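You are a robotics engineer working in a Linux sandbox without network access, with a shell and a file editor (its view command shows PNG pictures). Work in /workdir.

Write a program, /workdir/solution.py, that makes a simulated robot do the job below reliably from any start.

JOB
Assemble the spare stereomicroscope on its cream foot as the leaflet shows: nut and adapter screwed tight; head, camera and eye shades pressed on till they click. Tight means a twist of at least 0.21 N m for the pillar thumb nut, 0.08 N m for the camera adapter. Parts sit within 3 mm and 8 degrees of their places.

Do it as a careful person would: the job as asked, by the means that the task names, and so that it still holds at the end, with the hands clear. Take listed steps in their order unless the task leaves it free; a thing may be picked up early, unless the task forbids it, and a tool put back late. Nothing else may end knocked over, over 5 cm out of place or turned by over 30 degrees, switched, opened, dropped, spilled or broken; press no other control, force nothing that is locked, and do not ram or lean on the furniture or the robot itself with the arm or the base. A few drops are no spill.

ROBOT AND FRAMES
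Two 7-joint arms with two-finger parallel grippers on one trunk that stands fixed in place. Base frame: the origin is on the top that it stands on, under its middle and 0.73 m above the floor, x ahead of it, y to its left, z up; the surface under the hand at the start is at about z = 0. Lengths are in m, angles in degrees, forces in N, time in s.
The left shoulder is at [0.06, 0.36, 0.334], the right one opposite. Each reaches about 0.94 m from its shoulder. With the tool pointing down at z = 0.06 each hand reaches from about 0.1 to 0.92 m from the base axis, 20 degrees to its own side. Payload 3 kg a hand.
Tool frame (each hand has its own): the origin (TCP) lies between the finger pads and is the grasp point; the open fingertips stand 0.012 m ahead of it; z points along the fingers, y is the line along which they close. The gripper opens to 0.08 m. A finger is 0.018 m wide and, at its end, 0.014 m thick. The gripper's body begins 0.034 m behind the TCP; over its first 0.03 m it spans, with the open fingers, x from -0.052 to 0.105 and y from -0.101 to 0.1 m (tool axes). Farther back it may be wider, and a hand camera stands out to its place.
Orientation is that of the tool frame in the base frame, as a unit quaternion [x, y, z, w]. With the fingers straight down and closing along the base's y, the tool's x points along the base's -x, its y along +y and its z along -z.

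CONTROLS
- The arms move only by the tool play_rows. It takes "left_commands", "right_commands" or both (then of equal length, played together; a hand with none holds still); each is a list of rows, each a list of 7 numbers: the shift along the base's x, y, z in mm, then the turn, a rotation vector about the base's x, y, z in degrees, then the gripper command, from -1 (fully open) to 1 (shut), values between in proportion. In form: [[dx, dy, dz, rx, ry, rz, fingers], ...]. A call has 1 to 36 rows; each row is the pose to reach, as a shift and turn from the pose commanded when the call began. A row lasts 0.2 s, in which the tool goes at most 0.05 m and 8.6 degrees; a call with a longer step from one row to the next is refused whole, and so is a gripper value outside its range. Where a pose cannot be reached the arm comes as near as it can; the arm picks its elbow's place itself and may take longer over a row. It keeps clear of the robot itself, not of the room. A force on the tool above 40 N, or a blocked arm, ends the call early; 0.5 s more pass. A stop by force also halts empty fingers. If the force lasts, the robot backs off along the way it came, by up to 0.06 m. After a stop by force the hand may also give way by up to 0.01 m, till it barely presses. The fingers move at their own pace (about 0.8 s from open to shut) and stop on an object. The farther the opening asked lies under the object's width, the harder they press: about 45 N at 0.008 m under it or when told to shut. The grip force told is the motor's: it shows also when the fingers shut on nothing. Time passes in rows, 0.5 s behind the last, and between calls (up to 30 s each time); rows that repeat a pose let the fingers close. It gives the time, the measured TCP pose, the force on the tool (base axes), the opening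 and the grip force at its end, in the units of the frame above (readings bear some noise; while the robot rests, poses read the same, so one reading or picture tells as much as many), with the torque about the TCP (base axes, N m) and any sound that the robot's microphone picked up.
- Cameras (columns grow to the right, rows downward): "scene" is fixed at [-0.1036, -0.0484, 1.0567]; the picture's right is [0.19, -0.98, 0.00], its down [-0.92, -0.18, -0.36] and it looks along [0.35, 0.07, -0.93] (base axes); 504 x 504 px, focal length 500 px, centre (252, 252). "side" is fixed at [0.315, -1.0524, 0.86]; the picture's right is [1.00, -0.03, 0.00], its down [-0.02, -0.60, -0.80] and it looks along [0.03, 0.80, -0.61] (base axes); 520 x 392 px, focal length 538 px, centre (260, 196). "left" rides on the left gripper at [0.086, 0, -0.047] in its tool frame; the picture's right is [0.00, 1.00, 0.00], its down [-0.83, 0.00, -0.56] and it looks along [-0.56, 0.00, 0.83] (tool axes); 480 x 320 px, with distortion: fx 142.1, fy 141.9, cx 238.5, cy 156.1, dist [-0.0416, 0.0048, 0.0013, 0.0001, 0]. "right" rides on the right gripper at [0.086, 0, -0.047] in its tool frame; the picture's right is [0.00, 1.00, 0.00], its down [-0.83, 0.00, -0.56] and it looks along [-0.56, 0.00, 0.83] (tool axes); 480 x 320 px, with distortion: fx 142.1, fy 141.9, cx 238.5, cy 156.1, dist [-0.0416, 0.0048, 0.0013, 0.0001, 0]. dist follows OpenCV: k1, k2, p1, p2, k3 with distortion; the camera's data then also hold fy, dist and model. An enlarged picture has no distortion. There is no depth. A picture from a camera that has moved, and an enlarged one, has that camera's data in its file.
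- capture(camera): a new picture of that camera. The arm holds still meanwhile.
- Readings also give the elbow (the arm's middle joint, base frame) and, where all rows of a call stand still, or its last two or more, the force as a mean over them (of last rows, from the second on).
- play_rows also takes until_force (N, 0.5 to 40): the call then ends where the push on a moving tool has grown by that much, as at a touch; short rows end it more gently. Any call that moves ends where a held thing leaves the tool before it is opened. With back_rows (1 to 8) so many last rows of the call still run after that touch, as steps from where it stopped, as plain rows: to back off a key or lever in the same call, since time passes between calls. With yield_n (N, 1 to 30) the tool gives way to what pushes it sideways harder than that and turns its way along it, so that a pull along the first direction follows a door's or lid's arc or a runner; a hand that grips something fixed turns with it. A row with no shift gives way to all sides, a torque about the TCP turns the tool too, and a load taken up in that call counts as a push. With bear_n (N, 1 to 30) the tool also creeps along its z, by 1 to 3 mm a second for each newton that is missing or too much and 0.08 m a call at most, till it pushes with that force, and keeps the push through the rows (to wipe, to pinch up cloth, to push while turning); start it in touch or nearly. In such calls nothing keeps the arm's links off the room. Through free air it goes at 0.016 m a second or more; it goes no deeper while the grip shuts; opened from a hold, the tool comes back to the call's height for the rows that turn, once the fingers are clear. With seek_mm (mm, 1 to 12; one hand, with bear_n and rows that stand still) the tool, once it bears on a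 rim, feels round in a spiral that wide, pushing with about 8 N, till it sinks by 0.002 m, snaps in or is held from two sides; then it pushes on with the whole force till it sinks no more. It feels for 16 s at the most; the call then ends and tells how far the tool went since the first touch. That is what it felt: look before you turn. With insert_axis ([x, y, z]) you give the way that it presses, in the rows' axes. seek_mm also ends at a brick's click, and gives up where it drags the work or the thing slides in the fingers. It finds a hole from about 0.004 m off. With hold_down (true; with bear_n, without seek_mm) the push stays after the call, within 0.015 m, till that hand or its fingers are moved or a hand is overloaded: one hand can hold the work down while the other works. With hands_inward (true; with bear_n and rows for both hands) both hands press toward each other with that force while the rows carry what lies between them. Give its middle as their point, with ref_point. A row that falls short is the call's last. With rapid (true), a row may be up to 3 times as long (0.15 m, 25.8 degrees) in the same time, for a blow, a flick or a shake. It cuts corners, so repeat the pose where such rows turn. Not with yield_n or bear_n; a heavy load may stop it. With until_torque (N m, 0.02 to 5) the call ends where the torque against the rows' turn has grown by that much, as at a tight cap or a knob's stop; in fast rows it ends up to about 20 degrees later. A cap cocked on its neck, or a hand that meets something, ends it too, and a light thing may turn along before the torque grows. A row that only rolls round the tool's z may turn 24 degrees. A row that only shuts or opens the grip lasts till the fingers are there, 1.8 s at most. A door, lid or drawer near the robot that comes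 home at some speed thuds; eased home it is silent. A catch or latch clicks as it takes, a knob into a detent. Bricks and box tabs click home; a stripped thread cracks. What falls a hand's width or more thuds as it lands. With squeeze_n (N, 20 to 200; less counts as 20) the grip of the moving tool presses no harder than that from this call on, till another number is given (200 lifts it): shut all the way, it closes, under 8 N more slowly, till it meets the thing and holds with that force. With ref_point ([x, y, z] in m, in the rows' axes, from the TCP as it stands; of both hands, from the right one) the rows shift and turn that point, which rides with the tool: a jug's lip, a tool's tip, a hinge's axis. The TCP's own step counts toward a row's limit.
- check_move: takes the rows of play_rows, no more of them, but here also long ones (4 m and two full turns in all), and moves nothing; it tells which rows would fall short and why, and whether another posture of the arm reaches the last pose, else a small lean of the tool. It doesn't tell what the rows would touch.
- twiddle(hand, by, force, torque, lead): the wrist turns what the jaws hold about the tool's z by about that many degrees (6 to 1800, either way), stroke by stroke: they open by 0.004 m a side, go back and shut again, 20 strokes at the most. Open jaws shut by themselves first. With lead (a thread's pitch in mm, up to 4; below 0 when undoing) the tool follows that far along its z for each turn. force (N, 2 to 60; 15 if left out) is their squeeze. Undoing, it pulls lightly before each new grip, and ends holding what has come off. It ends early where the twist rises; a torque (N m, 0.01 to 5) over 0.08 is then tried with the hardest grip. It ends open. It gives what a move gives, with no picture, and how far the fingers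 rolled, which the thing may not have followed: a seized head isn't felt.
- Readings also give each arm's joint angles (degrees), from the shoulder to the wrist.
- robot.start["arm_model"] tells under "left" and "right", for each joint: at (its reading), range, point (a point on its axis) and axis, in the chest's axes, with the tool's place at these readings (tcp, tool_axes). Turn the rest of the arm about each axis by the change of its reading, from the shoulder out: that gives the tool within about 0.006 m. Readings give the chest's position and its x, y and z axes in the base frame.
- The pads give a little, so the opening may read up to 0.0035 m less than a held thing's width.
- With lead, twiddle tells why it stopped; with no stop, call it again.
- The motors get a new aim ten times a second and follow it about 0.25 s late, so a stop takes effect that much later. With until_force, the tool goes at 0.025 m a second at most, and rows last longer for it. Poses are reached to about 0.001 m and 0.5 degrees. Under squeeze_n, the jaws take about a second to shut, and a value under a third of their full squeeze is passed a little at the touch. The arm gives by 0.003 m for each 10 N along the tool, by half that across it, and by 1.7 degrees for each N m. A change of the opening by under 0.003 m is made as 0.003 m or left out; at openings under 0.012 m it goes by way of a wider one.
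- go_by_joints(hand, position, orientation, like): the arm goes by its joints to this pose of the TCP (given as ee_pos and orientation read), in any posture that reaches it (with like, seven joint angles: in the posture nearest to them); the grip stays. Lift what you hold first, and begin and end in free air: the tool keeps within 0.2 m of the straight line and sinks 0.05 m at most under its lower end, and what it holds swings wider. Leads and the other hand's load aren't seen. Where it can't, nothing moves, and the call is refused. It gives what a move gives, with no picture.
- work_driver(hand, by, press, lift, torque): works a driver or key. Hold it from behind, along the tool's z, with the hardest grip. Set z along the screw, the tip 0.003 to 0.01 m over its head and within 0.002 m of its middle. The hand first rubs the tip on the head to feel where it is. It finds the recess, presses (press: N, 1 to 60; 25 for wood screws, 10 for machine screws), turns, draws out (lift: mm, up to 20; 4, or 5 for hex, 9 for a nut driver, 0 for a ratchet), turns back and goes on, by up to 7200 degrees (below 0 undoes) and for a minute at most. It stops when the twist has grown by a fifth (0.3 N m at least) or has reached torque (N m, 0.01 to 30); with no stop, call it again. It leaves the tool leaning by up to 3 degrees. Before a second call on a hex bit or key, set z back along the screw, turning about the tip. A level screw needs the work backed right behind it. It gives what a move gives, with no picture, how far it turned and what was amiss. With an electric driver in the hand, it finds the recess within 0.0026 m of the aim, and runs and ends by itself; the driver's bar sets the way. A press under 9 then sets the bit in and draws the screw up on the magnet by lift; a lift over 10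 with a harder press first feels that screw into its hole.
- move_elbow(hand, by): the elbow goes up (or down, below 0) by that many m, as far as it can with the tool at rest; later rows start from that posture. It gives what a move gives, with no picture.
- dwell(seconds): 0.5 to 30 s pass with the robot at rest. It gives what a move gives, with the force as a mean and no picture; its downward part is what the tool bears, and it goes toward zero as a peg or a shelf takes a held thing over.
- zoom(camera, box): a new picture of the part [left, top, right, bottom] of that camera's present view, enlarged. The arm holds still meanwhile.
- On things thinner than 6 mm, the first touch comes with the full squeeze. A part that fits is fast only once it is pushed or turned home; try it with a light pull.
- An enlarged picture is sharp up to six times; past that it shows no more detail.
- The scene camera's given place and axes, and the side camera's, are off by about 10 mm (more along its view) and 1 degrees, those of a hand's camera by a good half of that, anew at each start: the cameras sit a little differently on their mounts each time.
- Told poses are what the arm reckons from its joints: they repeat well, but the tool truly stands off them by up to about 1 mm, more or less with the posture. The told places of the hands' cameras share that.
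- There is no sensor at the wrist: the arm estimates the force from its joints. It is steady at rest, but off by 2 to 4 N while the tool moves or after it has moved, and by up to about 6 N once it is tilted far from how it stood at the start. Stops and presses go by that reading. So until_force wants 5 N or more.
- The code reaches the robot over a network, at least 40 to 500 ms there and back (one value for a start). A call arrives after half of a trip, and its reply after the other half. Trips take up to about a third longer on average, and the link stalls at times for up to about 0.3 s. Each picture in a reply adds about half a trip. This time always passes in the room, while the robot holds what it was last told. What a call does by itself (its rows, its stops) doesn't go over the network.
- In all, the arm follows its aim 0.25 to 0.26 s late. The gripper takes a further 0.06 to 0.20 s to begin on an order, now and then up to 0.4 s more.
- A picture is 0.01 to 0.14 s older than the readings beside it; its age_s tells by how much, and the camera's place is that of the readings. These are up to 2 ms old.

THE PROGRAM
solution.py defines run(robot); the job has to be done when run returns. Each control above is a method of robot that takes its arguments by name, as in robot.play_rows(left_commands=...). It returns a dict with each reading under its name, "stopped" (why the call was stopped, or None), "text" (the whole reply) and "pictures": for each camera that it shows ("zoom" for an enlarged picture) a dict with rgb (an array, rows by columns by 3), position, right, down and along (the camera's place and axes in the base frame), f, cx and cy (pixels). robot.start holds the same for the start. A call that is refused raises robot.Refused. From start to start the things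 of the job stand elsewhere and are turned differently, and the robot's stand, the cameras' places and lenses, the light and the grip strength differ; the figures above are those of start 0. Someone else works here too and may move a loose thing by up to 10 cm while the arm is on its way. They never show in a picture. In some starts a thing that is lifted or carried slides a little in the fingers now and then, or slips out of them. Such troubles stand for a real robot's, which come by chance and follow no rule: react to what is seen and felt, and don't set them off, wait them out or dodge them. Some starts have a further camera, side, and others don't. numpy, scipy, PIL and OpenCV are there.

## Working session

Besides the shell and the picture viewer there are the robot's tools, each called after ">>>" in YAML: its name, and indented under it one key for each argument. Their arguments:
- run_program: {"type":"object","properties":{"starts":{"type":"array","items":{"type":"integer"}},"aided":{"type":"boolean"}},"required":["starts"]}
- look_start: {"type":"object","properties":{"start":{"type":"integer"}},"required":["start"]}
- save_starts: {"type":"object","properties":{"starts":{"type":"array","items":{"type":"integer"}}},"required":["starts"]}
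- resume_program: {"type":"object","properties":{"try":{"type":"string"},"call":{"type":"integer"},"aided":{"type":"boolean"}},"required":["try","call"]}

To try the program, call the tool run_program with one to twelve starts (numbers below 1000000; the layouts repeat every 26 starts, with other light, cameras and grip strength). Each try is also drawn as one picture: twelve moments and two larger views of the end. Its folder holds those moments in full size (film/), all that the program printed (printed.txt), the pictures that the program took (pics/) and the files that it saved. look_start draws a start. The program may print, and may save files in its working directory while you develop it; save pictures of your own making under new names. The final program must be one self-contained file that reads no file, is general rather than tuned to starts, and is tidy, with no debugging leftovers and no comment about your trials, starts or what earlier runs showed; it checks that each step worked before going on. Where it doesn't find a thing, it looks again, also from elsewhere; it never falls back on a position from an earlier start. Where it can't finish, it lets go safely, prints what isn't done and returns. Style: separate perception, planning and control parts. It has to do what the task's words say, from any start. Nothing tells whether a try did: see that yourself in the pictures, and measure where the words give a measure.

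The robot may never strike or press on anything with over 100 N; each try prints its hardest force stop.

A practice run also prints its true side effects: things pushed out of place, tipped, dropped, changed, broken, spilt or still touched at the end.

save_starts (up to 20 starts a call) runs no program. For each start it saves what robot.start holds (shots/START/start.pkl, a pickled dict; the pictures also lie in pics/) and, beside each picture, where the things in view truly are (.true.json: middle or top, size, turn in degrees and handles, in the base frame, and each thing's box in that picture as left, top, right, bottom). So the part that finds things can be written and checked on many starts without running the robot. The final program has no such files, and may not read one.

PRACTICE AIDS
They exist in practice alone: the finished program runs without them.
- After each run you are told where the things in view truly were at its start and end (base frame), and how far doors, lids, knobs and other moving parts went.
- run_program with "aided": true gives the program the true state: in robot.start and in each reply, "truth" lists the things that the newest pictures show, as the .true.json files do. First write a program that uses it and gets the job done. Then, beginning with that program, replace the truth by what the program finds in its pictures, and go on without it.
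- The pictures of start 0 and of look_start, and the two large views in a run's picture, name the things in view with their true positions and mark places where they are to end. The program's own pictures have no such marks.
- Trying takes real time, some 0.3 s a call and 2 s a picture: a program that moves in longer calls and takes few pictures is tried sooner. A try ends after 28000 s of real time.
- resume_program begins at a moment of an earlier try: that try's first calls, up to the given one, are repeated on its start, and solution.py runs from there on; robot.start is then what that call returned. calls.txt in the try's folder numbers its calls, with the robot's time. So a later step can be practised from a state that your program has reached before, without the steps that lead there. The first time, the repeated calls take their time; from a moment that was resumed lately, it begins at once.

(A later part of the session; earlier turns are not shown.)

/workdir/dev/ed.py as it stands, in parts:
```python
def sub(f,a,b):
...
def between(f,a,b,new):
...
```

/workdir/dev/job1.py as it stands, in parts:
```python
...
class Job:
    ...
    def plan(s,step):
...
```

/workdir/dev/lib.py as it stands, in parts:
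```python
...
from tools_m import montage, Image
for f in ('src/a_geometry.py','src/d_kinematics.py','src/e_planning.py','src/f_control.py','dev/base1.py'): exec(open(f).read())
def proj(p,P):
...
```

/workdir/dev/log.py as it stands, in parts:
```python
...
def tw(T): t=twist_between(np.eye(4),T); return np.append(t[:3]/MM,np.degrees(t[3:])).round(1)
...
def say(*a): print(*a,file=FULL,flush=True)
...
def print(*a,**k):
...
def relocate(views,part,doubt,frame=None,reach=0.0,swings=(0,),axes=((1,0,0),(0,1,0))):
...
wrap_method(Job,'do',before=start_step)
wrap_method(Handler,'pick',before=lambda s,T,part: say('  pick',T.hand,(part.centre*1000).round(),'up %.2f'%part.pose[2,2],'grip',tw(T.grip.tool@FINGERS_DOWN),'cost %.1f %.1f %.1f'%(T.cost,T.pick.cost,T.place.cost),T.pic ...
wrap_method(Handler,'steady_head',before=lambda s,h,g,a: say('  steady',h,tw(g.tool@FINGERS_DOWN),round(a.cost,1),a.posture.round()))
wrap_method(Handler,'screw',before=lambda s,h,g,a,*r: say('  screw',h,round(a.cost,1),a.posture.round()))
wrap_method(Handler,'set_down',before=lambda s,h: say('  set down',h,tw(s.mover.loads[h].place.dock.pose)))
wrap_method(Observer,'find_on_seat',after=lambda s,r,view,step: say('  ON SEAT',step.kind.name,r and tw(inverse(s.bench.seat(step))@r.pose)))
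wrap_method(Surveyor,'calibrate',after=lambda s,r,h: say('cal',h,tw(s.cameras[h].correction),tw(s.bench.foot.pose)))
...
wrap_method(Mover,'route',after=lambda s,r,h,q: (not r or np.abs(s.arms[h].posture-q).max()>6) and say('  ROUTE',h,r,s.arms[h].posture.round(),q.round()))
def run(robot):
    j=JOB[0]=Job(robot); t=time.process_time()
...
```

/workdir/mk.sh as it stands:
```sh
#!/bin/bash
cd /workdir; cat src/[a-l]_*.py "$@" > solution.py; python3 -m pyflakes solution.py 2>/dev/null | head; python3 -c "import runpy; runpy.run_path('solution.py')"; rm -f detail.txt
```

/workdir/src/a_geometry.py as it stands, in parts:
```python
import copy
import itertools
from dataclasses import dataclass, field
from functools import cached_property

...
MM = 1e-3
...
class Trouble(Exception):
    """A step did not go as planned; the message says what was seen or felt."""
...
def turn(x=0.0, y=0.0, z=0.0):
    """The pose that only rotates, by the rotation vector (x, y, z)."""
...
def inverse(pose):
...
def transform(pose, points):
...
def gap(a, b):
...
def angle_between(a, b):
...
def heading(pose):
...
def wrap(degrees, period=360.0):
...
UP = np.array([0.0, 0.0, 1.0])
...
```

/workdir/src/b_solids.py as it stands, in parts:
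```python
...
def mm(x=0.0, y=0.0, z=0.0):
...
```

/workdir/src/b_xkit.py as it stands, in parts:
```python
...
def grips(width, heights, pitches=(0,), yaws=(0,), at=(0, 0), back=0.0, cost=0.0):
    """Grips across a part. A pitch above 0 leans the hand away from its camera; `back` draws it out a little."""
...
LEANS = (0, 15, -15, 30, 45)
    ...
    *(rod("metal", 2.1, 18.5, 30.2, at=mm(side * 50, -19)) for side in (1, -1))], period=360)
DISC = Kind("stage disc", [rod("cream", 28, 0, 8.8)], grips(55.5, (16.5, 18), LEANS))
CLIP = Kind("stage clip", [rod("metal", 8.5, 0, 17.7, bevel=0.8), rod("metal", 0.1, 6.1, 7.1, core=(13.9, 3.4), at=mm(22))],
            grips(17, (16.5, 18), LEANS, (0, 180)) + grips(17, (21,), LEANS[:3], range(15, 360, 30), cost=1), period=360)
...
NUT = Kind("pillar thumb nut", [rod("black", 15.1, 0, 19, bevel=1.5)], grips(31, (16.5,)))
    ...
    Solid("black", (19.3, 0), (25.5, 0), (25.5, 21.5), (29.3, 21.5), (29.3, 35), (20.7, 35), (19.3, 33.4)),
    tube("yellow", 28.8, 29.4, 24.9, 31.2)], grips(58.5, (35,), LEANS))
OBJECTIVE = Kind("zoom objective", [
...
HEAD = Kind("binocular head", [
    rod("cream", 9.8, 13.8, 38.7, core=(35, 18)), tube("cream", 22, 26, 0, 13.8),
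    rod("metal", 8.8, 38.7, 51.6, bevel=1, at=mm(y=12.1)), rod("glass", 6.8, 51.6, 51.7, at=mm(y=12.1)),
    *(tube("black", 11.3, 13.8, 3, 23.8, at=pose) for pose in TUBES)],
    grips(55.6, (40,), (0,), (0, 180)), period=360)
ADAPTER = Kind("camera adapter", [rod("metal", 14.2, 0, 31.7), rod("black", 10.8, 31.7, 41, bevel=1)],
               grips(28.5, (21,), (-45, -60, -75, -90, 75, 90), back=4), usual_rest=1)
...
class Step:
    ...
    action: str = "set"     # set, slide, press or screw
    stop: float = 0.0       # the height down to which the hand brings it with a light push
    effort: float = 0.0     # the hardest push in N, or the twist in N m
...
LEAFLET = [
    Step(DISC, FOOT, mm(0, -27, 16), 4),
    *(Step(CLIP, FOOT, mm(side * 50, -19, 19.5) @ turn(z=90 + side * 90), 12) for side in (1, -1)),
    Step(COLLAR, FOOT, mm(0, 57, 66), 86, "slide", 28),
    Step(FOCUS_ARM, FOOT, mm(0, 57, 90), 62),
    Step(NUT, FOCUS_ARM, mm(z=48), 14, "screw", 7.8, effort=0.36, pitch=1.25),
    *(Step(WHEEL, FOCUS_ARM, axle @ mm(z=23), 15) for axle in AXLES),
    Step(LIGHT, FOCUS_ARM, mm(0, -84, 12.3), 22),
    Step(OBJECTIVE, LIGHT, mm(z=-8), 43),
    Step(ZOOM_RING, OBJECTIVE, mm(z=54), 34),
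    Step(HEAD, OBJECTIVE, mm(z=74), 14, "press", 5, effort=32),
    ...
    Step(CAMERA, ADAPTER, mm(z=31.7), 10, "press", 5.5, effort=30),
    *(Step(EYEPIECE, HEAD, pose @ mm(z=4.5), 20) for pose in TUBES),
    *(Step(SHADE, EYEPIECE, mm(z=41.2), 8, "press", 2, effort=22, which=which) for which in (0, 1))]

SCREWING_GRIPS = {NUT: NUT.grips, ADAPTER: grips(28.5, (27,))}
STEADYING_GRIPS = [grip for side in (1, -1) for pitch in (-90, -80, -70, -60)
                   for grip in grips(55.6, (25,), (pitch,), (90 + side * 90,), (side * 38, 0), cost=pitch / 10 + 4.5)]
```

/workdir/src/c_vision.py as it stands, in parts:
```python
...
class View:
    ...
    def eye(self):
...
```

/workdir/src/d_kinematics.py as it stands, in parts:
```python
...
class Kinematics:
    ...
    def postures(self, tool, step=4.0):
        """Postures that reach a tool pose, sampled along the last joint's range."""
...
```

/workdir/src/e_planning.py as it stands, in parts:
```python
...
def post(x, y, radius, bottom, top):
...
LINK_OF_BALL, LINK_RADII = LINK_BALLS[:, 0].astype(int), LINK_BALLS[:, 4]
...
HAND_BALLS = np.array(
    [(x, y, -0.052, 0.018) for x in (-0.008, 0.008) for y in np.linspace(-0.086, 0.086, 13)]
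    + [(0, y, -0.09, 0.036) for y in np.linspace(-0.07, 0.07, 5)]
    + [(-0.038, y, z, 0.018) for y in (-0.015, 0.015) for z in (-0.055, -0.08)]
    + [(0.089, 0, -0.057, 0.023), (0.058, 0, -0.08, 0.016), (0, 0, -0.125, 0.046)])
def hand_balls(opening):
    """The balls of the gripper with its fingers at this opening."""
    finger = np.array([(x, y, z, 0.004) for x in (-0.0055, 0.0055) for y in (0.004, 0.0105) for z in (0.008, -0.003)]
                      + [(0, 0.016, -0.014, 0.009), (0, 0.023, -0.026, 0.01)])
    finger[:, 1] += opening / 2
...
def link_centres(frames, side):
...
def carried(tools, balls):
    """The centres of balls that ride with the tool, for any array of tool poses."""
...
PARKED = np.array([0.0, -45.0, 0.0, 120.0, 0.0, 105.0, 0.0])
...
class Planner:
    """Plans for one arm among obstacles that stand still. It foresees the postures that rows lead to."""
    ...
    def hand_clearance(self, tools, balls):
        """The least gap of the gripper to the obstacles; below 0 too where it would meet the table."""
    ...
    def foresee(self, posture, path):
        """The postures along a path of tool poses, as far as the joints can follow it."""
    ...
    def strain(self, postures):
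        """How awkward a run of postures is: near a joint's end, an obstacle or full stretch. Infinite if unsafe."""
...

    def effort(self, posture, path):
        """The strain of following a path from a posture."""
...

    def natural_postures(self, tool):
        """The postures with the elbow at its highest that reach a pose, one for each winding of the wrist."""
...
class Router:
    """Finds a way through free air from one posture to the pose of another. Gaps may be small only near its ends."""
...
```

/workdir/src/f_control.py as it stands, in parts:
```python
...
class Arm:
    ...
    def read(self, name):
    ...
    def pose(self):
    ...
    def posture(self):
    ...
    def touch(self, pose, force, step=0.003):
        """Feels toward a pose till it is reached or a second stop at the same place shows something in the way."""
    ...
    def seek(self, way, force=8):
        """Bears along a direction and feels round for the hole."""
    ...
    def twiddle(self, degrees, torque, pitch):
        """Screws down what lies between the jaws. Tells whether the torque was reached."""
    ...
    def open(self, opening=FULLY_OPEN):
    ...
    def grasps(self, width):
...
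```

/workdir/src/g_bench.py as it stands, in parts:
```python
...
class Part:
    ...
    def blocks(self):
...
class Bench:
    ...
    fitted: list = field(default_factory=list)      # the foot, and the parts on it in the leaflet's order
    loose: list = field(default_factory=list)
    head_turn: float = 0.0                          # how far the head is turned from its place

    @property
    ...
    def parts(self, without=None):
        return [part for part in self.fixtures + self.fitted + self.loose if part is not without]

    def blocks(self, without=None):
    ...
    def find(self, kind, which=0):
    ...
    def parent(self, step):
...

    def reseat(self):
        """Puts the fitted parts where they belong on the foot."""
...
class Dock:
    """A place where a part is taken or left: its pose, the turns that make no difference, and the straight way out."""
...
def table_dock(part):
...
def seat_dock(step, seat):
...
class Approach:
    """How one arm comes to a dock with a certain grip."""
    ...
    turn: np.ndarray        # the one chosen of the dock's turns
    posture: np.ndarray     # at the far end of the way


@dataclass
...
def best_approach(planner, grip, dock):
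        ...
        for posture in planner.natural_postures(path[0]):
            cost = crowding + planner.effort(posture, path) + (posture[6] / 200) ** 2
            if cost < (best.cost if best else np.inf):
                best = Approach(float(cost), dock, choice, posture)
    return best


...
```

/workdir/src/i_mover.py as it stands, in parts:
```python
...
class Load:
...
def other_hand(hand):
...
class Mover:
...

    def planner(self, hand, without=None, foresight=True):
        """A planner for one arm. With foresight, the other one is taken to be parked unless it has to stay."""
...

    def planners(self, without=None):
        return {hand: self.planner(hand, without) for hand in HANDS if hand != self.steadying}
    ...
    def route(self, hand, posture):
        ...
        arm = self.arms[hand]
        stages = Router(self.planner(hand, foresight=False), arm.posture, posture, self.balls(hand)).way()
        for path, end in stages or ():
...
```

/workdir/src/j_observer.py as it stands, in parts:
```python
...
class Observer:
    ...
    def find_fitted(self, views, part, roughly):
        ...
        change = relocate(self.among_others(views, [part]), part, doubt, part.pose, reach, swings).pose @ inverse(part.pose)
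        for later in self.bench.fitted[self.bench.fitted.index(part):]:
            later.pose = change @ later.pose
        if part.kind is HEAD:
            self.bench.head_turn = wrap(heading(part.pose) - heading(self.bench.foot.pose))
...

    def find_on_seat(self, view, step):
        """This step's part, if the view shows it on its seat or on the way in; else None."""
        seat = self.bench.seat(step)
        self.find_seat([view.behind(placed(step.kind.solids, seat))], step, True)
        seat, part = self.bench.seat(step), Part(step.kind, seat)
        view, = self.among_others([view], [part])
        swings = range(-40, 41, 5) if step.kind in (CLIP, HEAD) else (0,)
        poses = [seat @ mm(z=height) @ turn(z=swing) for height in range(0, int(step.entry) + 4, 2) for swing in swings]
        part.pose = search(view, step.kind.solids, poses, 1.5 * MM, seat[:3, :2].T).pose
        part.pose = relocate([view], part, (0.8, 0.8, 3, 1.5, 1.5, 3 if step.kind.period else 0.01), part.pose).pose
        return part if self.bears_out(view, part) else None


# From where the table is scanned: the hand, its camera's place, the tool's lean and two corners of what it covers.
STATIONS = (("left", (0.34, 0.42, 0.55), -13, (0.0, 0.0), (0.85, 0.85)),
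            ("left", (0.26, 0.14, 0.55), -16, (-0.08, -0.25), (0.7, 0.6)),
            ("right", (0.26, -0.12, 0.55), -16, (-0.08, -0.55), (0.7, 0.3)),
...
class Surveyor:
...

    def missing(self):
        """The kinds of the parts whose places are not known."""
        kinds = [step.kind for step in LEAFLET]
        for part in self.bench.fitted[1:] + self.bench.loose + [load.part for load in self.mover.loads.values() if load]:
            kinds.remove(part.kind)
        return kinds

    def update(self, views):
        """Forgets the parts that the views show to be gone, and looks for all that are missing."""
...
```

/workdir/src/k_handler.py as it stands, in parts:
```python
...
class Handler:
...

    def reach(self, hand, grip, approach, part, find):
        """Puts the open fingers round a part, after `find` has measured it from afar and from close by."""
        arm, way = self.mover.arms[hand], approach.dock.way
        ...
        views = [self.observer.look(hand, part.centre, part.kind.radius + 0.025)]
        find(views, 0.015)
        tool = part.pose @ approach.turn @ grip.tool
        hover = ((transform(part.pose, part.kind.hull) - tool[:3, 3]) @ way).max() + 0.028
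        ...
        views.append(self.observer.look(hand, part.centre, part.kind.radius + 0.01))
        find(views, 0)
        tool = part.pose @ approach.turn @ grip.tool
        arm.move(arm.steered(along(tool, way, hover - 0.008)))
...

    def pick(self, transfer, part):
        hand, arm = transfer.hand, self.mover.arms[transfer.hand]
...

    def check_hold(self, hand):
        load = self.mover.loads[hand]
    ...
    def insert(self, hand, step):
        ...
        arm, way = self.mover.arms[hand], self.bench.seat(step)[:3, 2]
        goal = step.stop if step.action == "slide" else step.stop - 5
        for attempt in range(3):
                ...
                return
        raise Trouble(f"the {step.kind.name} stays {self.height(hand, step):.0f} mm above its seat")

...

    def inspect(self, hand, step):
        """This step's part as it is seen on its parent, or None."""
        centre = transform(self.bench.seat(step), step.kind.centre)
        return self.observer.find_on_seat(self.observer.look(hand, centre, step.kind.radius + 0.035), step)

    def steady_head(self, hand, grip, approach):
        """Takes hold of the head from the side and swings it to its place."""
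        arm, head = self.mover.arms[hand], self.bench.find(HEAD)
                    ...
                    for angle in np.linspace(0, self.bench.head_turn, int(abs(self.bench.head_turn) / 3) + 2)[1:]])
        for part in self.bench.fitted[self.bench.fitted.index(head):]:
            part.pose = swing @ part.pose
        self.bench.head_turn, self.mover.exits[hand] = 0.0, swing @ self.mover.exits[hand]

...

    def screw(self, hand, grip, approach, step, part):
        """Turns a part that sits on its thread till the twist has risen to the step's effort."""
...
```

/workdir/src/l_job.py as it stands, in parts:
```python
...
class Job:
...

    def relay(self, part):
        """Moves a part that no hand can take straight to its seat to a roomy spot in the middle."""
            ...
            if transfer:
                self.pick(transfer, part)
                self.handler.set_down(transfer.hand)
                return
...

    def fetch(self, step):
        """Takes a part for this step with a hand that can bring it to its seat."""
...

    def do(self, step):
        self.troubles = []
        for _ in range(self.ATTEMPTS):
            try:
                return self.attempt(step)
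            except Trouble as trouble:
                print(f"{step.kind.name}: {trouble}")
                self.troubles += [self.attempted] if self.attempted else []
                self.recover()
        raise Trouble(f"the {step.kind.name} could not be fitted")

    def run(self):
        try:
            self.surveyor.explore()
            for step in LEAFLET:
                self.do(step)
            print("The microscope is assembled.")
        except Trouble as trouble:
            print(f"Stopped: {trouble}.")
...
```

```bash
cd /workdir && cat > /tmp/e.py <<'EOF'
exec(open('/workdir/dev/ed.py').read())
f='src/b_xkit.py'
sub(f,'grips(55.5, (16.5, 18), LEANS))','grips(55.5, (17.2, 18.5), LEANS))')
sub(f,'grips(58.5, (35,), LEANS)','grips(58.5, (37,), LEANS)')
sub(f,'for grip in grips(55.6, (25,), (pitch,)','for grip in grips(58, (25,), (pitch,)')
sub(f,'''    stop: float = 0.0       # the height down to which the hand brings it with a light push''','''    stop: float = 0.0       # the height down to which a light push has to bring it''')
sub(f,'mm(0, -27, 16), 4)','mm(0, -27, 16), 4, stop=2)')
sub(f,'turn(z=90 + side * 90), 12)','turn(z=90 + side * 90), 12, stop=2)')
sub(f,'mm(0, 57, 90), 62)','mm(0, 57, 90), 62, stop=4)')
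sub(f,'mm(0, -84, 12.3), 22)','mm(0, -84, 12.3), 22, stop=4)')
sub(f,'mm(z=-8), 43)','mm(z=-8), 43, stop=4)')
sub(f,'mm(z=54), 34)','mm(z=54), 34, stop=4)')
sub(f,'mm(z=4.5), 20)','mm(z=4.5), 20, stop=1)')
sub(f,'SCREWING_GRIPS = {NUT: NUT.grips, ADAPTER: grips(28.5, (27,))}','SCREWING_GRIPS = {NUT: grips(31, (16.5,))[0], ADAPTER: grips(28.5, (27,))[0]}')
f='src/e_planning.py'
between(f,'    def effort(self','    def natural_postures','')
sub(f,'''+ [(0, 0.016, -0.014, 0.009)''','''+ [(x, 0.001, 0.011, 0.001) for x in (-0.008, 0.008)]
                      + [(0, 0.016, -0.014, 0.009)''')
f='src/g_bench.py'
sub(f,'''    loose: list = field(default_factory=list)
''','''    loose: list = field(default_factory=list)
    perched: Part = None                            # a part that sits on its parent but is not home yet
''')
sub(f,'''        return [part for part in self.fixtures + self.fitted + self.loose if part is not without]''','''        return [part for part in self.fixtures + self.fitted + self.loose + [self.perched] if part not in (without, None)]''')
sub(f,'''    posture: np.ndarray     # at the far end of the way
''','''    posture: np.ndarray     # at the far end of the way
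    inner: np.ndarray       # and at the dock
''')
sub(f,'''            cost = crowding + planner.effort(posture, path) + (posture[6] / 200) ** 2
            if cost < (best.cost if best else np.inf):
                best = Approach(float(cost), dock, choice, posture)
    return best
''','''            postures = planner.foresee(posture, path)
            cost = crowding + planner.strain(postures) + (posture[6] / 200) ** 2 if len(postures) == len(path) else np.inf
            if cost < (best.cost if best else np.inf):
                best = Approach(float(cost), dock, choice, posture, postures[-1])
    return best


def best_turning(planner, step, part):
    """The best approach to screw a part down, if the hand has room to turn all round; else None."""
    grip, dock = SCREWING_GRIPS[step.kind], seat_dock(step, part.pose)
    sweep = [part.pose @ choice @ mm(z=-step.stop) @ grip.tool for choice in dock.turns]
    return best_approach(planner, grip, dock) if planner.hand_clearance(sweep, HAND_BALLS).min() > 3 * MM else None


def steadying_options(planners, head):
    """The ways to take the head from its side: cost, hand, grip and approach."""
    for (hand, planner), grip in itertools.product(planners.items(), STEADYING_GRIPS):
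        approach = best_approach(planner, grip, Dock(head.pose, [np.eye(4)], -(head.pose @ grip.tool)[:3, 2], 0.05, 0.02))
        if approach:
            yield approach.cost + grip.cost, hand, grip, approach
''')
f='src/i_mover.py'
between(f,'    def planner(self','    def planners(','''    def planner(self, hand, without=None, other_posture=None):
        """A planner for one arm. Unless told otherwise, the other one is taken to be parked if it need not stay."""
        other = self.arms[other_hand(hand)]
        if other_posture is None:
            other_posture = other.posture if other.hand == self.steadying else PARKED
        frames, gripper = other.kinematics.frames(other_posture), hand_balls(other.opening)
        centres = np.vstack([link_centres(frames, other.kinematics.side), carried(frames[-1], gripper)])
        posts = [post(x, y, r, z - r, z + r) for (x, y, z), r in zip(centres, np.append(LINK_RADII, gripper[:, 3]))]
        return Planner(self.arms[hand].kinematics, self.bench.blocks(without) + posts)

''')
sub(f,'''        stages = Router(self.planner(hand, foresight=False), arm.posture''','''        planner = self.planner(hand, other_posture=self.arms[other_hand(hand)].posture)
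        stages = Router(planner, arm.posture''')
f='src/j_observer.py'
between(f,'    def find_on_seat(','\n\n# From where the table','''    def find_on_seat(self, view, step):
        """Finds this step's part on its seat or on the way in; raises Trouble if the view does not show it there."""
        part = self.bench.perched = self.bench.perched or Part(step.kind, self.bench.seat(step))
        if step.kind is not HEAD:
            self.find_seat([view], step, True)
        seat = self.bench.seat(step)
        view, = self.among_others([view], [part])
        swings = range(-40, 41, 5) if step.kind in (CLIP, HEAD) else (0,)
        poses = [seat @ mm(z=height) @ turn(z=swing) for height in range(0, int(step.entry) + 4, 2) for swing in swings]
        part.pose = search(view, step.kind.solids, poses, 1.5 * MM, seat[:3, :2].T).pose
        part.pose = relocate([view], part, (0.8, 0.8, 3, 1.5, 1.5, 3 if step.kind.period else 0.01), part.pose).pose
        if not self.bears_out(view, part):
            self.bench.perched = None
            raise Trouble(f"the {step.kind.name} is not to be seen on its seat")
''')
between(f,'    def missing(self','    def update(','''    def missing(self):
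        """The kinds of the parts whose places are not known."""
        known = Counter(part.kind for part in self.bench.parts() + [load.part for load in self.mover.loads.values() if load])
        return list((Counter(step.kind for step in LEAFLET) - known).elements())

''')
sub('src/a_geometry.py','import itertools\n','import itertools\nfrom collections import Counter\n')
sub('src/a_geometry.py','dataclass, field','dataclass, field, replace')
f='src/k_handler.py'
sub(f,'''    def reach(self, hand, grip, approach, part, find):
        """Puts the open fingers round a part, after `find` has measured it from afar and from close by."""''','''    def measure(self, views, part, step):
        if part is self.bench.perched:
            self.observer.find_on_seat(views[-1], step)
        else:
            self.observer.find_loose(views, part, 0.015 if len(views) == 1 else 0)

    def reach(self, hand, grip, approach, part, step):
        """Puts the open fingers round a part, after measuring it from afar and from close by."""''')
sub(f,'        find(views, 0.015)\n','        self.measure(views, part, step)\n')
sub(f,'        find(views, 0)\n','        self.measure(views, part, step)\n')
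between(f,'    def pick(self','    def check_hold','''    def pick(self, transfer, part, step):
        hand, arm = transfer.hand, self.mover.arms[transfer.hand]
        self.reach(hand, transfer.grip, transfer.pick, part, step)
        in_tool = inverse(arm.pose) @ part.pose @ transfer.pick.turn
        self.grasp(hand, transfer.grip, part.kind.name)
        self.bench.forget(part)
        self.mover.loads[hand] = Load(part, transfer.grip, in_tool, transfer.place)
        self.mover.withdraw(hand)

''')
between(f,'        goal = step.stop if','        raise Trouble(f"the {step.kind.name} stays','''        goal, enough = (step.stop, 60) if step.action == "slide" else (-5, step.stop + 2.5)
        for attempt in range(3):
            if attempt:
                arm.seek(-way)
            arm.touch(self.aim_at_seat(hand, step, goal), 7, 0.002)
            self.check_hold(hand)
            if self.height(hand, step) < enough:
                return
''')
between(f,'    def inspect(self','    def steady_head','''    def inspect(self, hand, step):
        """Looks at this step's part on its parent. Returns its pose relative to its seat."""
        centre = transform(self.bench.seat(step), step.kind.centre)
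        self.observer.find_on_seat(self.observer.look(hand, centre, step.kind.radius + 0.035), step)
        return inverse(self.bench.seat(step)) @ self.bench.perched.pose

''')
sub(f,'''        for part in self.bench.fitted[self.bench.fitted.index(head):]:
            part.pose = swing @ part.pose
''','''        self.bench.move_from(head, swing)
''')
between(f,'    def screw(self',None,'''    def screw(self, hand, approach, step):
        """Turns a part that sits on its thread till the twist has risen to the step's effort."""
        arm = self.mover.arms[hand]
        self.reach(hand, SCREWING_GRIPS[step.kind], approach, self.bench.perched, step)
        height = (inverse(self.bench.seat(step)) @ self.bench.perched.pose)[2, 3] / MM
        degrees = 360 * (np.clip(height, 0, step.stop) / step.pitch + 2.5)
        calls = int(degrees / 900) + 1
        tight = any(arm.twiddle(float(degrees / calls), step.effort, step.pitch) for _ in range(calls))
        self.mover.withdraw(hand)
        self.free_head()
        return tight
''')
sub('src/j_observer.py','''        for later in self.bench.fitted[self.bench.fitted.index(part):]:
            later.pose = change @ later.pose
''','''        self.bench.move_from(part, change)
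''')
sub('src/g_bench.py','''    def reseat(self):''','''    def forget(self, part):
        self.loose = [other for other in self.loose if other is not part]
        self.perched = None if part is self.perched else self.perched

    def move_from(self, part, change):
        """Moves a fitted part, and all that were put on after it."""
        for later in filter(None, self.fitted[self.fitted.index(part):] + [self.perched]):
            later.pose = change @ later.pose

    def reseat(self):''')
f='src/l_job.py'
between(f,'    def pick(self','    def relay','''    def pick(self, transfer, part, step):
        self.attempted, self.last_seen = (transfer.hand, transfer.grip), part.centre
        try:
            self.handler.pick(transfer, part, step)
        except Trouble:
            self.bench.loose = [other for other in self.bench.loose if other is not part]
            raise

''')
sub(f,'def relay(self, part):','def relay(self, part, step):')
sub(f,'self.pick(transfer, part)\n','self.pick(transfer, part, step)\n')
between(f,'    def fetch(self','    def do(self','''    def sources(self, step):
        """The parts that could serve for this step, each with its dock."""
        if self.bench.perched:
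            return [(self.bench.perched, replace(seat_dock(step, self.bench.perched.pose), depth=0.0))]
        return [(part, table_dock(part)) for part in self.bench.loose if part.kind is step.kind]

    def fetch(self, step):
        """Takes a part for this step with a hand that can bring it to its seat."""
        if step.kind in self.surveyor.missing():
            self.surveyor.search(step.kind, self.last_seen)
        for _ in range(4):
            self.bench.reseat()
            seat = seat_dock(step, self.bench.seat(step))
            plans = [(best_transfer(self.mover.planners(part), step.kind.grips, dock, seat, self.penalty), part)
                     for part, dock in self.sources(step)]
            if any(transfer for transfer, _ in plans):
                return self.pick(*min((plan for plan in plans if plan[0]), key=lambda plan: plan[0].cost), step)
            self.relay(plans[0][1], step)
        raise Trouble(f"no hand can bring the {step.kind.name} to its seat")

    def steady_head(self, step=None):
        """Takes the head from its side, so that the other hand has room to screw this step's part onto it."""
        options = steadying_options(self.mover.planners(), self.bench.find(HEAD))
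        for _, hand, grip, approach in sorted(options, key=lambda option: option[0] + self.penalty(*option[1:3])):
            planner = self.mover.planner(other_hand(hand), self.bench.perched, approach.inner)
            if step is None or best_turning(planner, step, self.bench.perched):
                self.attempted = hand, grip
                return self.handler.steady_head(hand, grip, approach)
        raise Trouble("no hand can steady the head")

    def tighten(self, step):
        """Screws the perched part down. Returns the hand that did it."""
        if step.parent is HEAD:
            self.steady_head(step)
        part, grip = self.bench.perched, SCREWING_GRIPS[step.kind]
        options = [(approach.cost + self.penalty(hand, grip), hand, approach)
                   for hand, planner in self.mover.planners(part).items()
                   for approach in [best_turning(planner, step, part)] if approach]
        if not options:
            raise Trouble(f"no hand can turn the {step.kind.name}")
        _, hand, approach = min(options, key=lambda option: option[0])
        if not self.handler.screw(hand, approach, step):
            self.handler.inspect(hand, step)
            raise Trouble(f"the {step.kind.name} turns without getting tight")
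        return hand

    def place(self, step):
        """Puts this step's part on its parent. Returns the hand that did it."""
        if not self.holder():
            self.fetch(step)
        hand = self.holder()
        self.handler.mount(hand, step)
        return hand

    def attempt(self, step):
        if step.action == "press":
            self.place(step)
            return
        if step.action != "screw":
            hand = self.place(step)
        else:
            if not self.bench.perched:
                self.handler.inspect(self.place(step), step)
            hand = self.tighten(step)
        offset = self.handler.inspect(hand, step)
        askew = abs(wrap(heading(offset), step.kind.period)) if step.kind.period else 0
        if offset[2, 3] > 2.8 * MM or max(angle_between(offset[:3, 2], UP), askew) > 6:
            raise Trouble(f"the {step.kind.name} sits {offset[2, 3] / MM:.0f} mm high and {askew:.0f} degrees off")

    def recover(self, step):
        """Gets the hands out of their docks, and looks after a part that has left the fingers."""
        for hand, arm in self.mover.arms.items():
            load, docked = self.mover.loads[hand], self.mover.exits[hand] is not None
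            if hand != self.mover.steadying:
                self.mover.withdraw(hand)
            if load and not arm.grasps(load.grip.width):
                self.mover.loads[hand], self.last_seen = None, arm.pose[:3, 3]
                if docked and gap(arm.pose, self.bench.seat(step)) < 0.2:
                    self.handler.inspect(hand, step)
        self.handler.free_head()

''')
between(f,'    def do(self','    def run(','''    def do(self, step):
        self.troubles, self.attempted = [], None
        for attempt in range(self.ATTEMPTS):
            try:
                if attempt:
                    self.recover(step)
                self.attempt(step)
            except Trouble as trouble:
                print(f"{step.kind.name}: {trouble}")
                self.troubles += [self.attempted] if self.attempted else []
                self.attempted = None
            else:
                self.bench.fitted.append(Part(step.kind, self.bench.seat(step)))
                self.bench.perched = None
                return
        raise Trouble(f"the {step.kind.name} could not be fitted")

''')
f='dev/log.py'
sub(f,'lambda s,T,part: say','lambda s,T,part,step: say')
sub(f,"lambda s,h,g,a,*r: say('  screw'","lambda s,h,a,*r: say('  screw'")
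sub(f,"r and tw(inverse(s.bench.seat(step))@r.pose)","tw(inverse(s.bench.seat(step))@s.bench.perched.pose)")
EOF
python3 /tmp/e.py && ./mk.sh dev/log.py
```

```text
(no output)
```

>>> run_program:
  starts: [0,1,2]

```text
start 0: the program ran to its end; ended at 863 s after 429 calls; force stops 0; side effects: none; picture: runs/031_start0/film.png
truly, at the start (base frame, m): microscope foot middle [0.371, 0.078, 0.076], turned -73.0 degrees; stage disc middle [0.323, 0.276, 0.005], turned 160.0 degrees; stage clip middle [0.454, 0.213, 0.009], turned 159.0 degrees; stage clip middle [0.402, 0.358, 0.009], turned -118.0 degrees; stop collar middle [0.403, 0.27, 0.012], turned -174.0 degrees; focus arm middle [0.448, 0.479, 0.024], turned -96.0 degrees; blue focus wheel middle [0.335, 0.396, 0.01], turned 88.0 degrees; blue focus wheel middle [0.258, 0.377, 0.01], turned 79.0 degrees; yellow-banded light ring middle [0.198, -0.097, 0.018], turned 168.0 degrees; zoom objective middle [0.211, -0.288, 0.044], turned 174.0 degrees; ribbed zoom ring middle [0.323, -0.235, 0.01], turned -22.0 degrees; eyepiece middle [0.196, 0.0, 0.025], turned 167.0 degrees; eyepiece middle [0.431, -0.185, 0.025], turned -43.0 degrees; pillar thumb nut middle [0.227, 0.194, 0.01], turned 163.0 degrees; binocular head middle [0.295, -0.129, 0.035], turned -80.0 degrees; camera adapter middle [0.12, -0.105, 0.015], turned 119.0 degrees
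truly, at the end (base frame, m): microscope foot middle [0.372, 0.079, 0.076], turned -73.0 degrees; stage disc middle [0.346, 0.071, 0.021], turned -167.0 degrees; stage clip middle [0.343, 0.107, 0.029], turned -72.0 degrees; stage clip middle [0.364, 0.038, 0.029], turned 109.0 degrees; stop collar middle [0.426, 0.096, 0.078], turned 108.0 degrees; focus arm middle [0.38, 0.082, 0.114], turned -72.0 degrees; blue focus wheel middle [0.436, 0.066, 0.116], turned -162.0 degrees; blue focus wheel middle [0.416, 0.127, 0.116], turned 18.0 degrees; yellow-banded light ring middle [0.346, 0.071, 0.12], turned -175.0 degrees; zoom objective middle [0.345, 0.071, 0.138], turned 118.0 degrees; ribbed zoom ring middle [0.345, 0.071, 0.158], turned 12.0 degrees; eyepiece middle [0.196, 0.0, 0.025], turned 167.0 degrees; eyepiece middle [0.431, -0.185, 0.025], turned -43.0 degrees; pillar thumb nut middle [0.426, 0.096, 0.147], turned 65.0 degrees; binocular head middle [0.339, 0.069, 0.203], turned -71.0 degrees; camera adapter middle [0.357, 0.075, 0.232], turned 32.0 degrees
camera adapter: no hand can steady the head
camera adapter: no hand can steady the head
camera adapter: no hand can steady the head
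camera adapter: no hand can steady the head
camera adapter: no hand can steady the head
camera adapter: no hand can steady the head
camera adapter: no hand can steady the head
camera adapter: no hand can steady the head
Stopped: the camera adapter could not be fitted.
Not done: camera adapter, camera, eyepiece, eyepiece, eye shade, eye shade
calls 429 t 862.8 cpu 55

start 1: the program ran to its end; ended at 336 s after 202 calls; force stops 0; side effects: none; picture: runs/031_start1/film.png
truly, at the start (base frame, m): microscope foot middle [0.378, -0.018, 0.076], turned -89.0 degrees; stage disc middle [0.135, 0.245, 0.005], turned -140.0 degrees; stage clip middle [0.249, 0.254, 0.009], turned 64.0 degrees; stage clip middle [0.299, 0.114, 0.009], turned 109.0 degrees; stop collar middle [0.236, -0.037, 0.012], turned 179.0 degrees; focus arm middle [0.387, 0.225, 0.024], turned -90.0 degrees; blue focus wheel middle [0.508, 0.268, 0.01], turned -113.0 degrees; blue focus wheel middle [0.221, 0.183, 0.01], turned -138.0 degrees; yellow-banded light ring middle [0.177, -0.131, 0.018], turned -89.0 degrees; zoom objective middle [0.126, 0.029, 0.044], turned -41.0 degrees; ribbed zoom ring middle [0.173, -0.231, 0.01], turned 178.0 degrees; eyepiece middle [0.425, 0.147, 0.025], turned 179.0 degrees; eyepiece middle [0.211, 0.058, 0.025], turned 3.0 degrees; pillar thumb nut middle [0.305, 0.407, 0.01], turned 12.0 degrees; binocular head middle [0.341, -0.173, 0.035], turned -104.0 degrees; camera adapter middle [0.449, -0.269, 0.015], turned 171.0 degrees
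truly, at the end (base frame, m): microscope foot middle [0.378, -0.018, 0.076], turned -89.0 degrees; stage disc middle [0.135, 0.245, 0.005], turned -140.0 degrees; stage clip middle [0.249, 0.254, 0.009], turned 64.0 degrees; stage clip middle [0.299, 0.114, 0.009], turned 109.0 degrees; stop collar middle [0.236, -0.037, 0.012], turned 179.0 degrees; focus arm middle [0.387, 0.225, 0.024], turned -90.0 degrees; blue focus wheel middle [0.508, 0.268, 0.01], turned -113.0 degrees; blue focus wheel middle [0.221, 0.183, 0.01], turned -138.0 degrees; yellow-banded light ring middle [0.177, -0.131, 0.018], turned -89.0 degrees; zoom objective middle [0.126, 0.029, 0.044], turned -41.0 degrees; ribbed zoom ring middle [0.173, -0.231, 0.01], turned 178.0 degrees; eyepiece middle [0.425, 0.147, 0.025], turned 179.0 degrees; eyepiece middle [0.211, 0.058, 0.025], turned 3.0 degrees; pillar thumb nut middle [0.305, 0.407, 0.01], turned 12.0 degrees; binocular head middle [0.341, -0.173, 0.035], turned -104.0 degrees; camera adapter middle [0.449, -0.269, 0.015], turned 171.0 degrees
stage disc: the right arm was held up: right hand out of reach, approached as far as the arm can
stage disc: the right arm was held up: right hand out of reach, approached as far as the arm can
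stage disc: the right arm was held up: right hand out of reach, approached as far as the arm can
stage disc: the right arm was held up: right hand out of reach, approached as far as the arm can
stage disc: the right arm was held up: right hand out of reach, approached as far as the arm can
stage disc: no hand can get at the stage disc
stage disc: no hand can get at the stage disc
stage disc: no hand can get at the stage disc
Stopped: the stage disc could not be fitted.
Not done: stage disc, stage clip, stage clip, stop collar, focus arm, pillar thumb nut, focus wheel, focus wheel, light ring, zoom objective, zoom ring, binocular head, camera adapter, camera, eyepiece, eyepiece, eye shade, eye shade
calls 202 t 335.9 cpu 40

start 2: the program ran to its end; ended at 252 s after 159 calls; force stops 0; side effects: none; picture: runs/031_start2/film.png
truly, at the start (base frame, m): microscope foot middle [0.374, 0.145, 0.076], turned -88.0 degrees; stage disc middle [0.198, 0.2, 0.005], turned 8.0 degrees; stage clip middle [0.217, 0.402, 0.009], turned -122.0 degrees; stage clip middle [0.492, 0.44, 0.009], turned 49.0 degrees; stop collar middle [0.249, 0.297, 0.012], turned -51.0 degrees; focus arm middle [0.373, 0.377, 0.024], turned -109.0 degrees; blue focus wheel middle [0.265, 0.475, 0.01], turned 3.0 degrees; blue focus wheel middle [0.399, 0.472, 0.01], turned 170.0 degrees; yellow-banded light ring middle [0.294, -0.129, 0.018], turned -18.0 degrees; zoom objective middle [0.127, -0.176, 0.044], turned -17.0 degrees; ribbed zoom ring middle [0.155, 0.024, 0.01], turned 63.0 degrees; eyepiece middle [0.511, -0.084, 0.025], turned -102.0 degrees; eyepiece middle [0.377, -0.253, 0.025], turned -145.0 degrees; pillar thumb nut middle [0.355, 0.534, 0.01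], turned 12.0 degrees; binocular head middle [0.369, -0.016, 0.035], turned -14.0 degrees; camera adapter middle [0.44, -0.231, 0.015], turned -174.0 degrees
truly, at the end (base frame, m): microscope foot middle [0.374, 0.145, 0.076], turned -88.0 degrees; stage disc middle [0.347, 0.144, 0.021], turned -49.0 degrees; stage clip middle [0.217, 0.402, 0.009], turned -122.0 degrees; stage clip middle [0.356, 0.108, 0.029], turned 93.0 degrees; stop collar middle [0.249, 0.297, 0.012], turned -51.0 degrees; focus arm middle [0.373, 0.377, 0.024], turned -109.0 degrees; blue focus wheel middle [0.265, 0.475, 0.01], turned 3.0 degrees; blue focus wheel middle [0.399, 0.472, 0.01], turned 170.0 degrees; yellow-banded light ring middle [0.294, -0.129, 0.018], turned -18.0 degrees; zoom objective middle [0.127, -0.176, 0.044], turned -17.0 degrees; ribbed zoom ring middle [0.155, 0.024, 0.01], turned 63.0 degrees; eyepiece middle [0.511, -0.084, 0.025], turned -102.0 degrees; eyepiece middle [0.377, -0.253, 0.025], turned -145.0 degrees; pillar thumb nut middle [0.355, 0.534, 0.01], turned 12.0 degrees; binocular head middle [0.369, -0.016, 0.035], turned -14.0 degrees; camera adapter middle [0.44, -0.231, 0.015], turned -174.0 degrees
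stage clip: no hand can get at the stage clip
stage clip: no hand can get at the stage clip
stage clip: no hand can get at the stage clip
stage clip: no hand can get at the stage clip
stage clip: no hand can get at the stage clip
stage clip: no hand can get at the stage clip
stage clip: no hand can get at the stage clip
stage clip: no hand can get at the stage clip
Stopped: the stage clip could not be fitted.
Not done: stage clip, stop collar, focus arm, pillar thumb nut, focus wheel, focus wheel, light ring, zoom objective, zoom ring, binocular head, camera adapter, camera, eyepiece, eyepiece, eye shade, eye shade
calls 159 t 251.6 cpu 48
```

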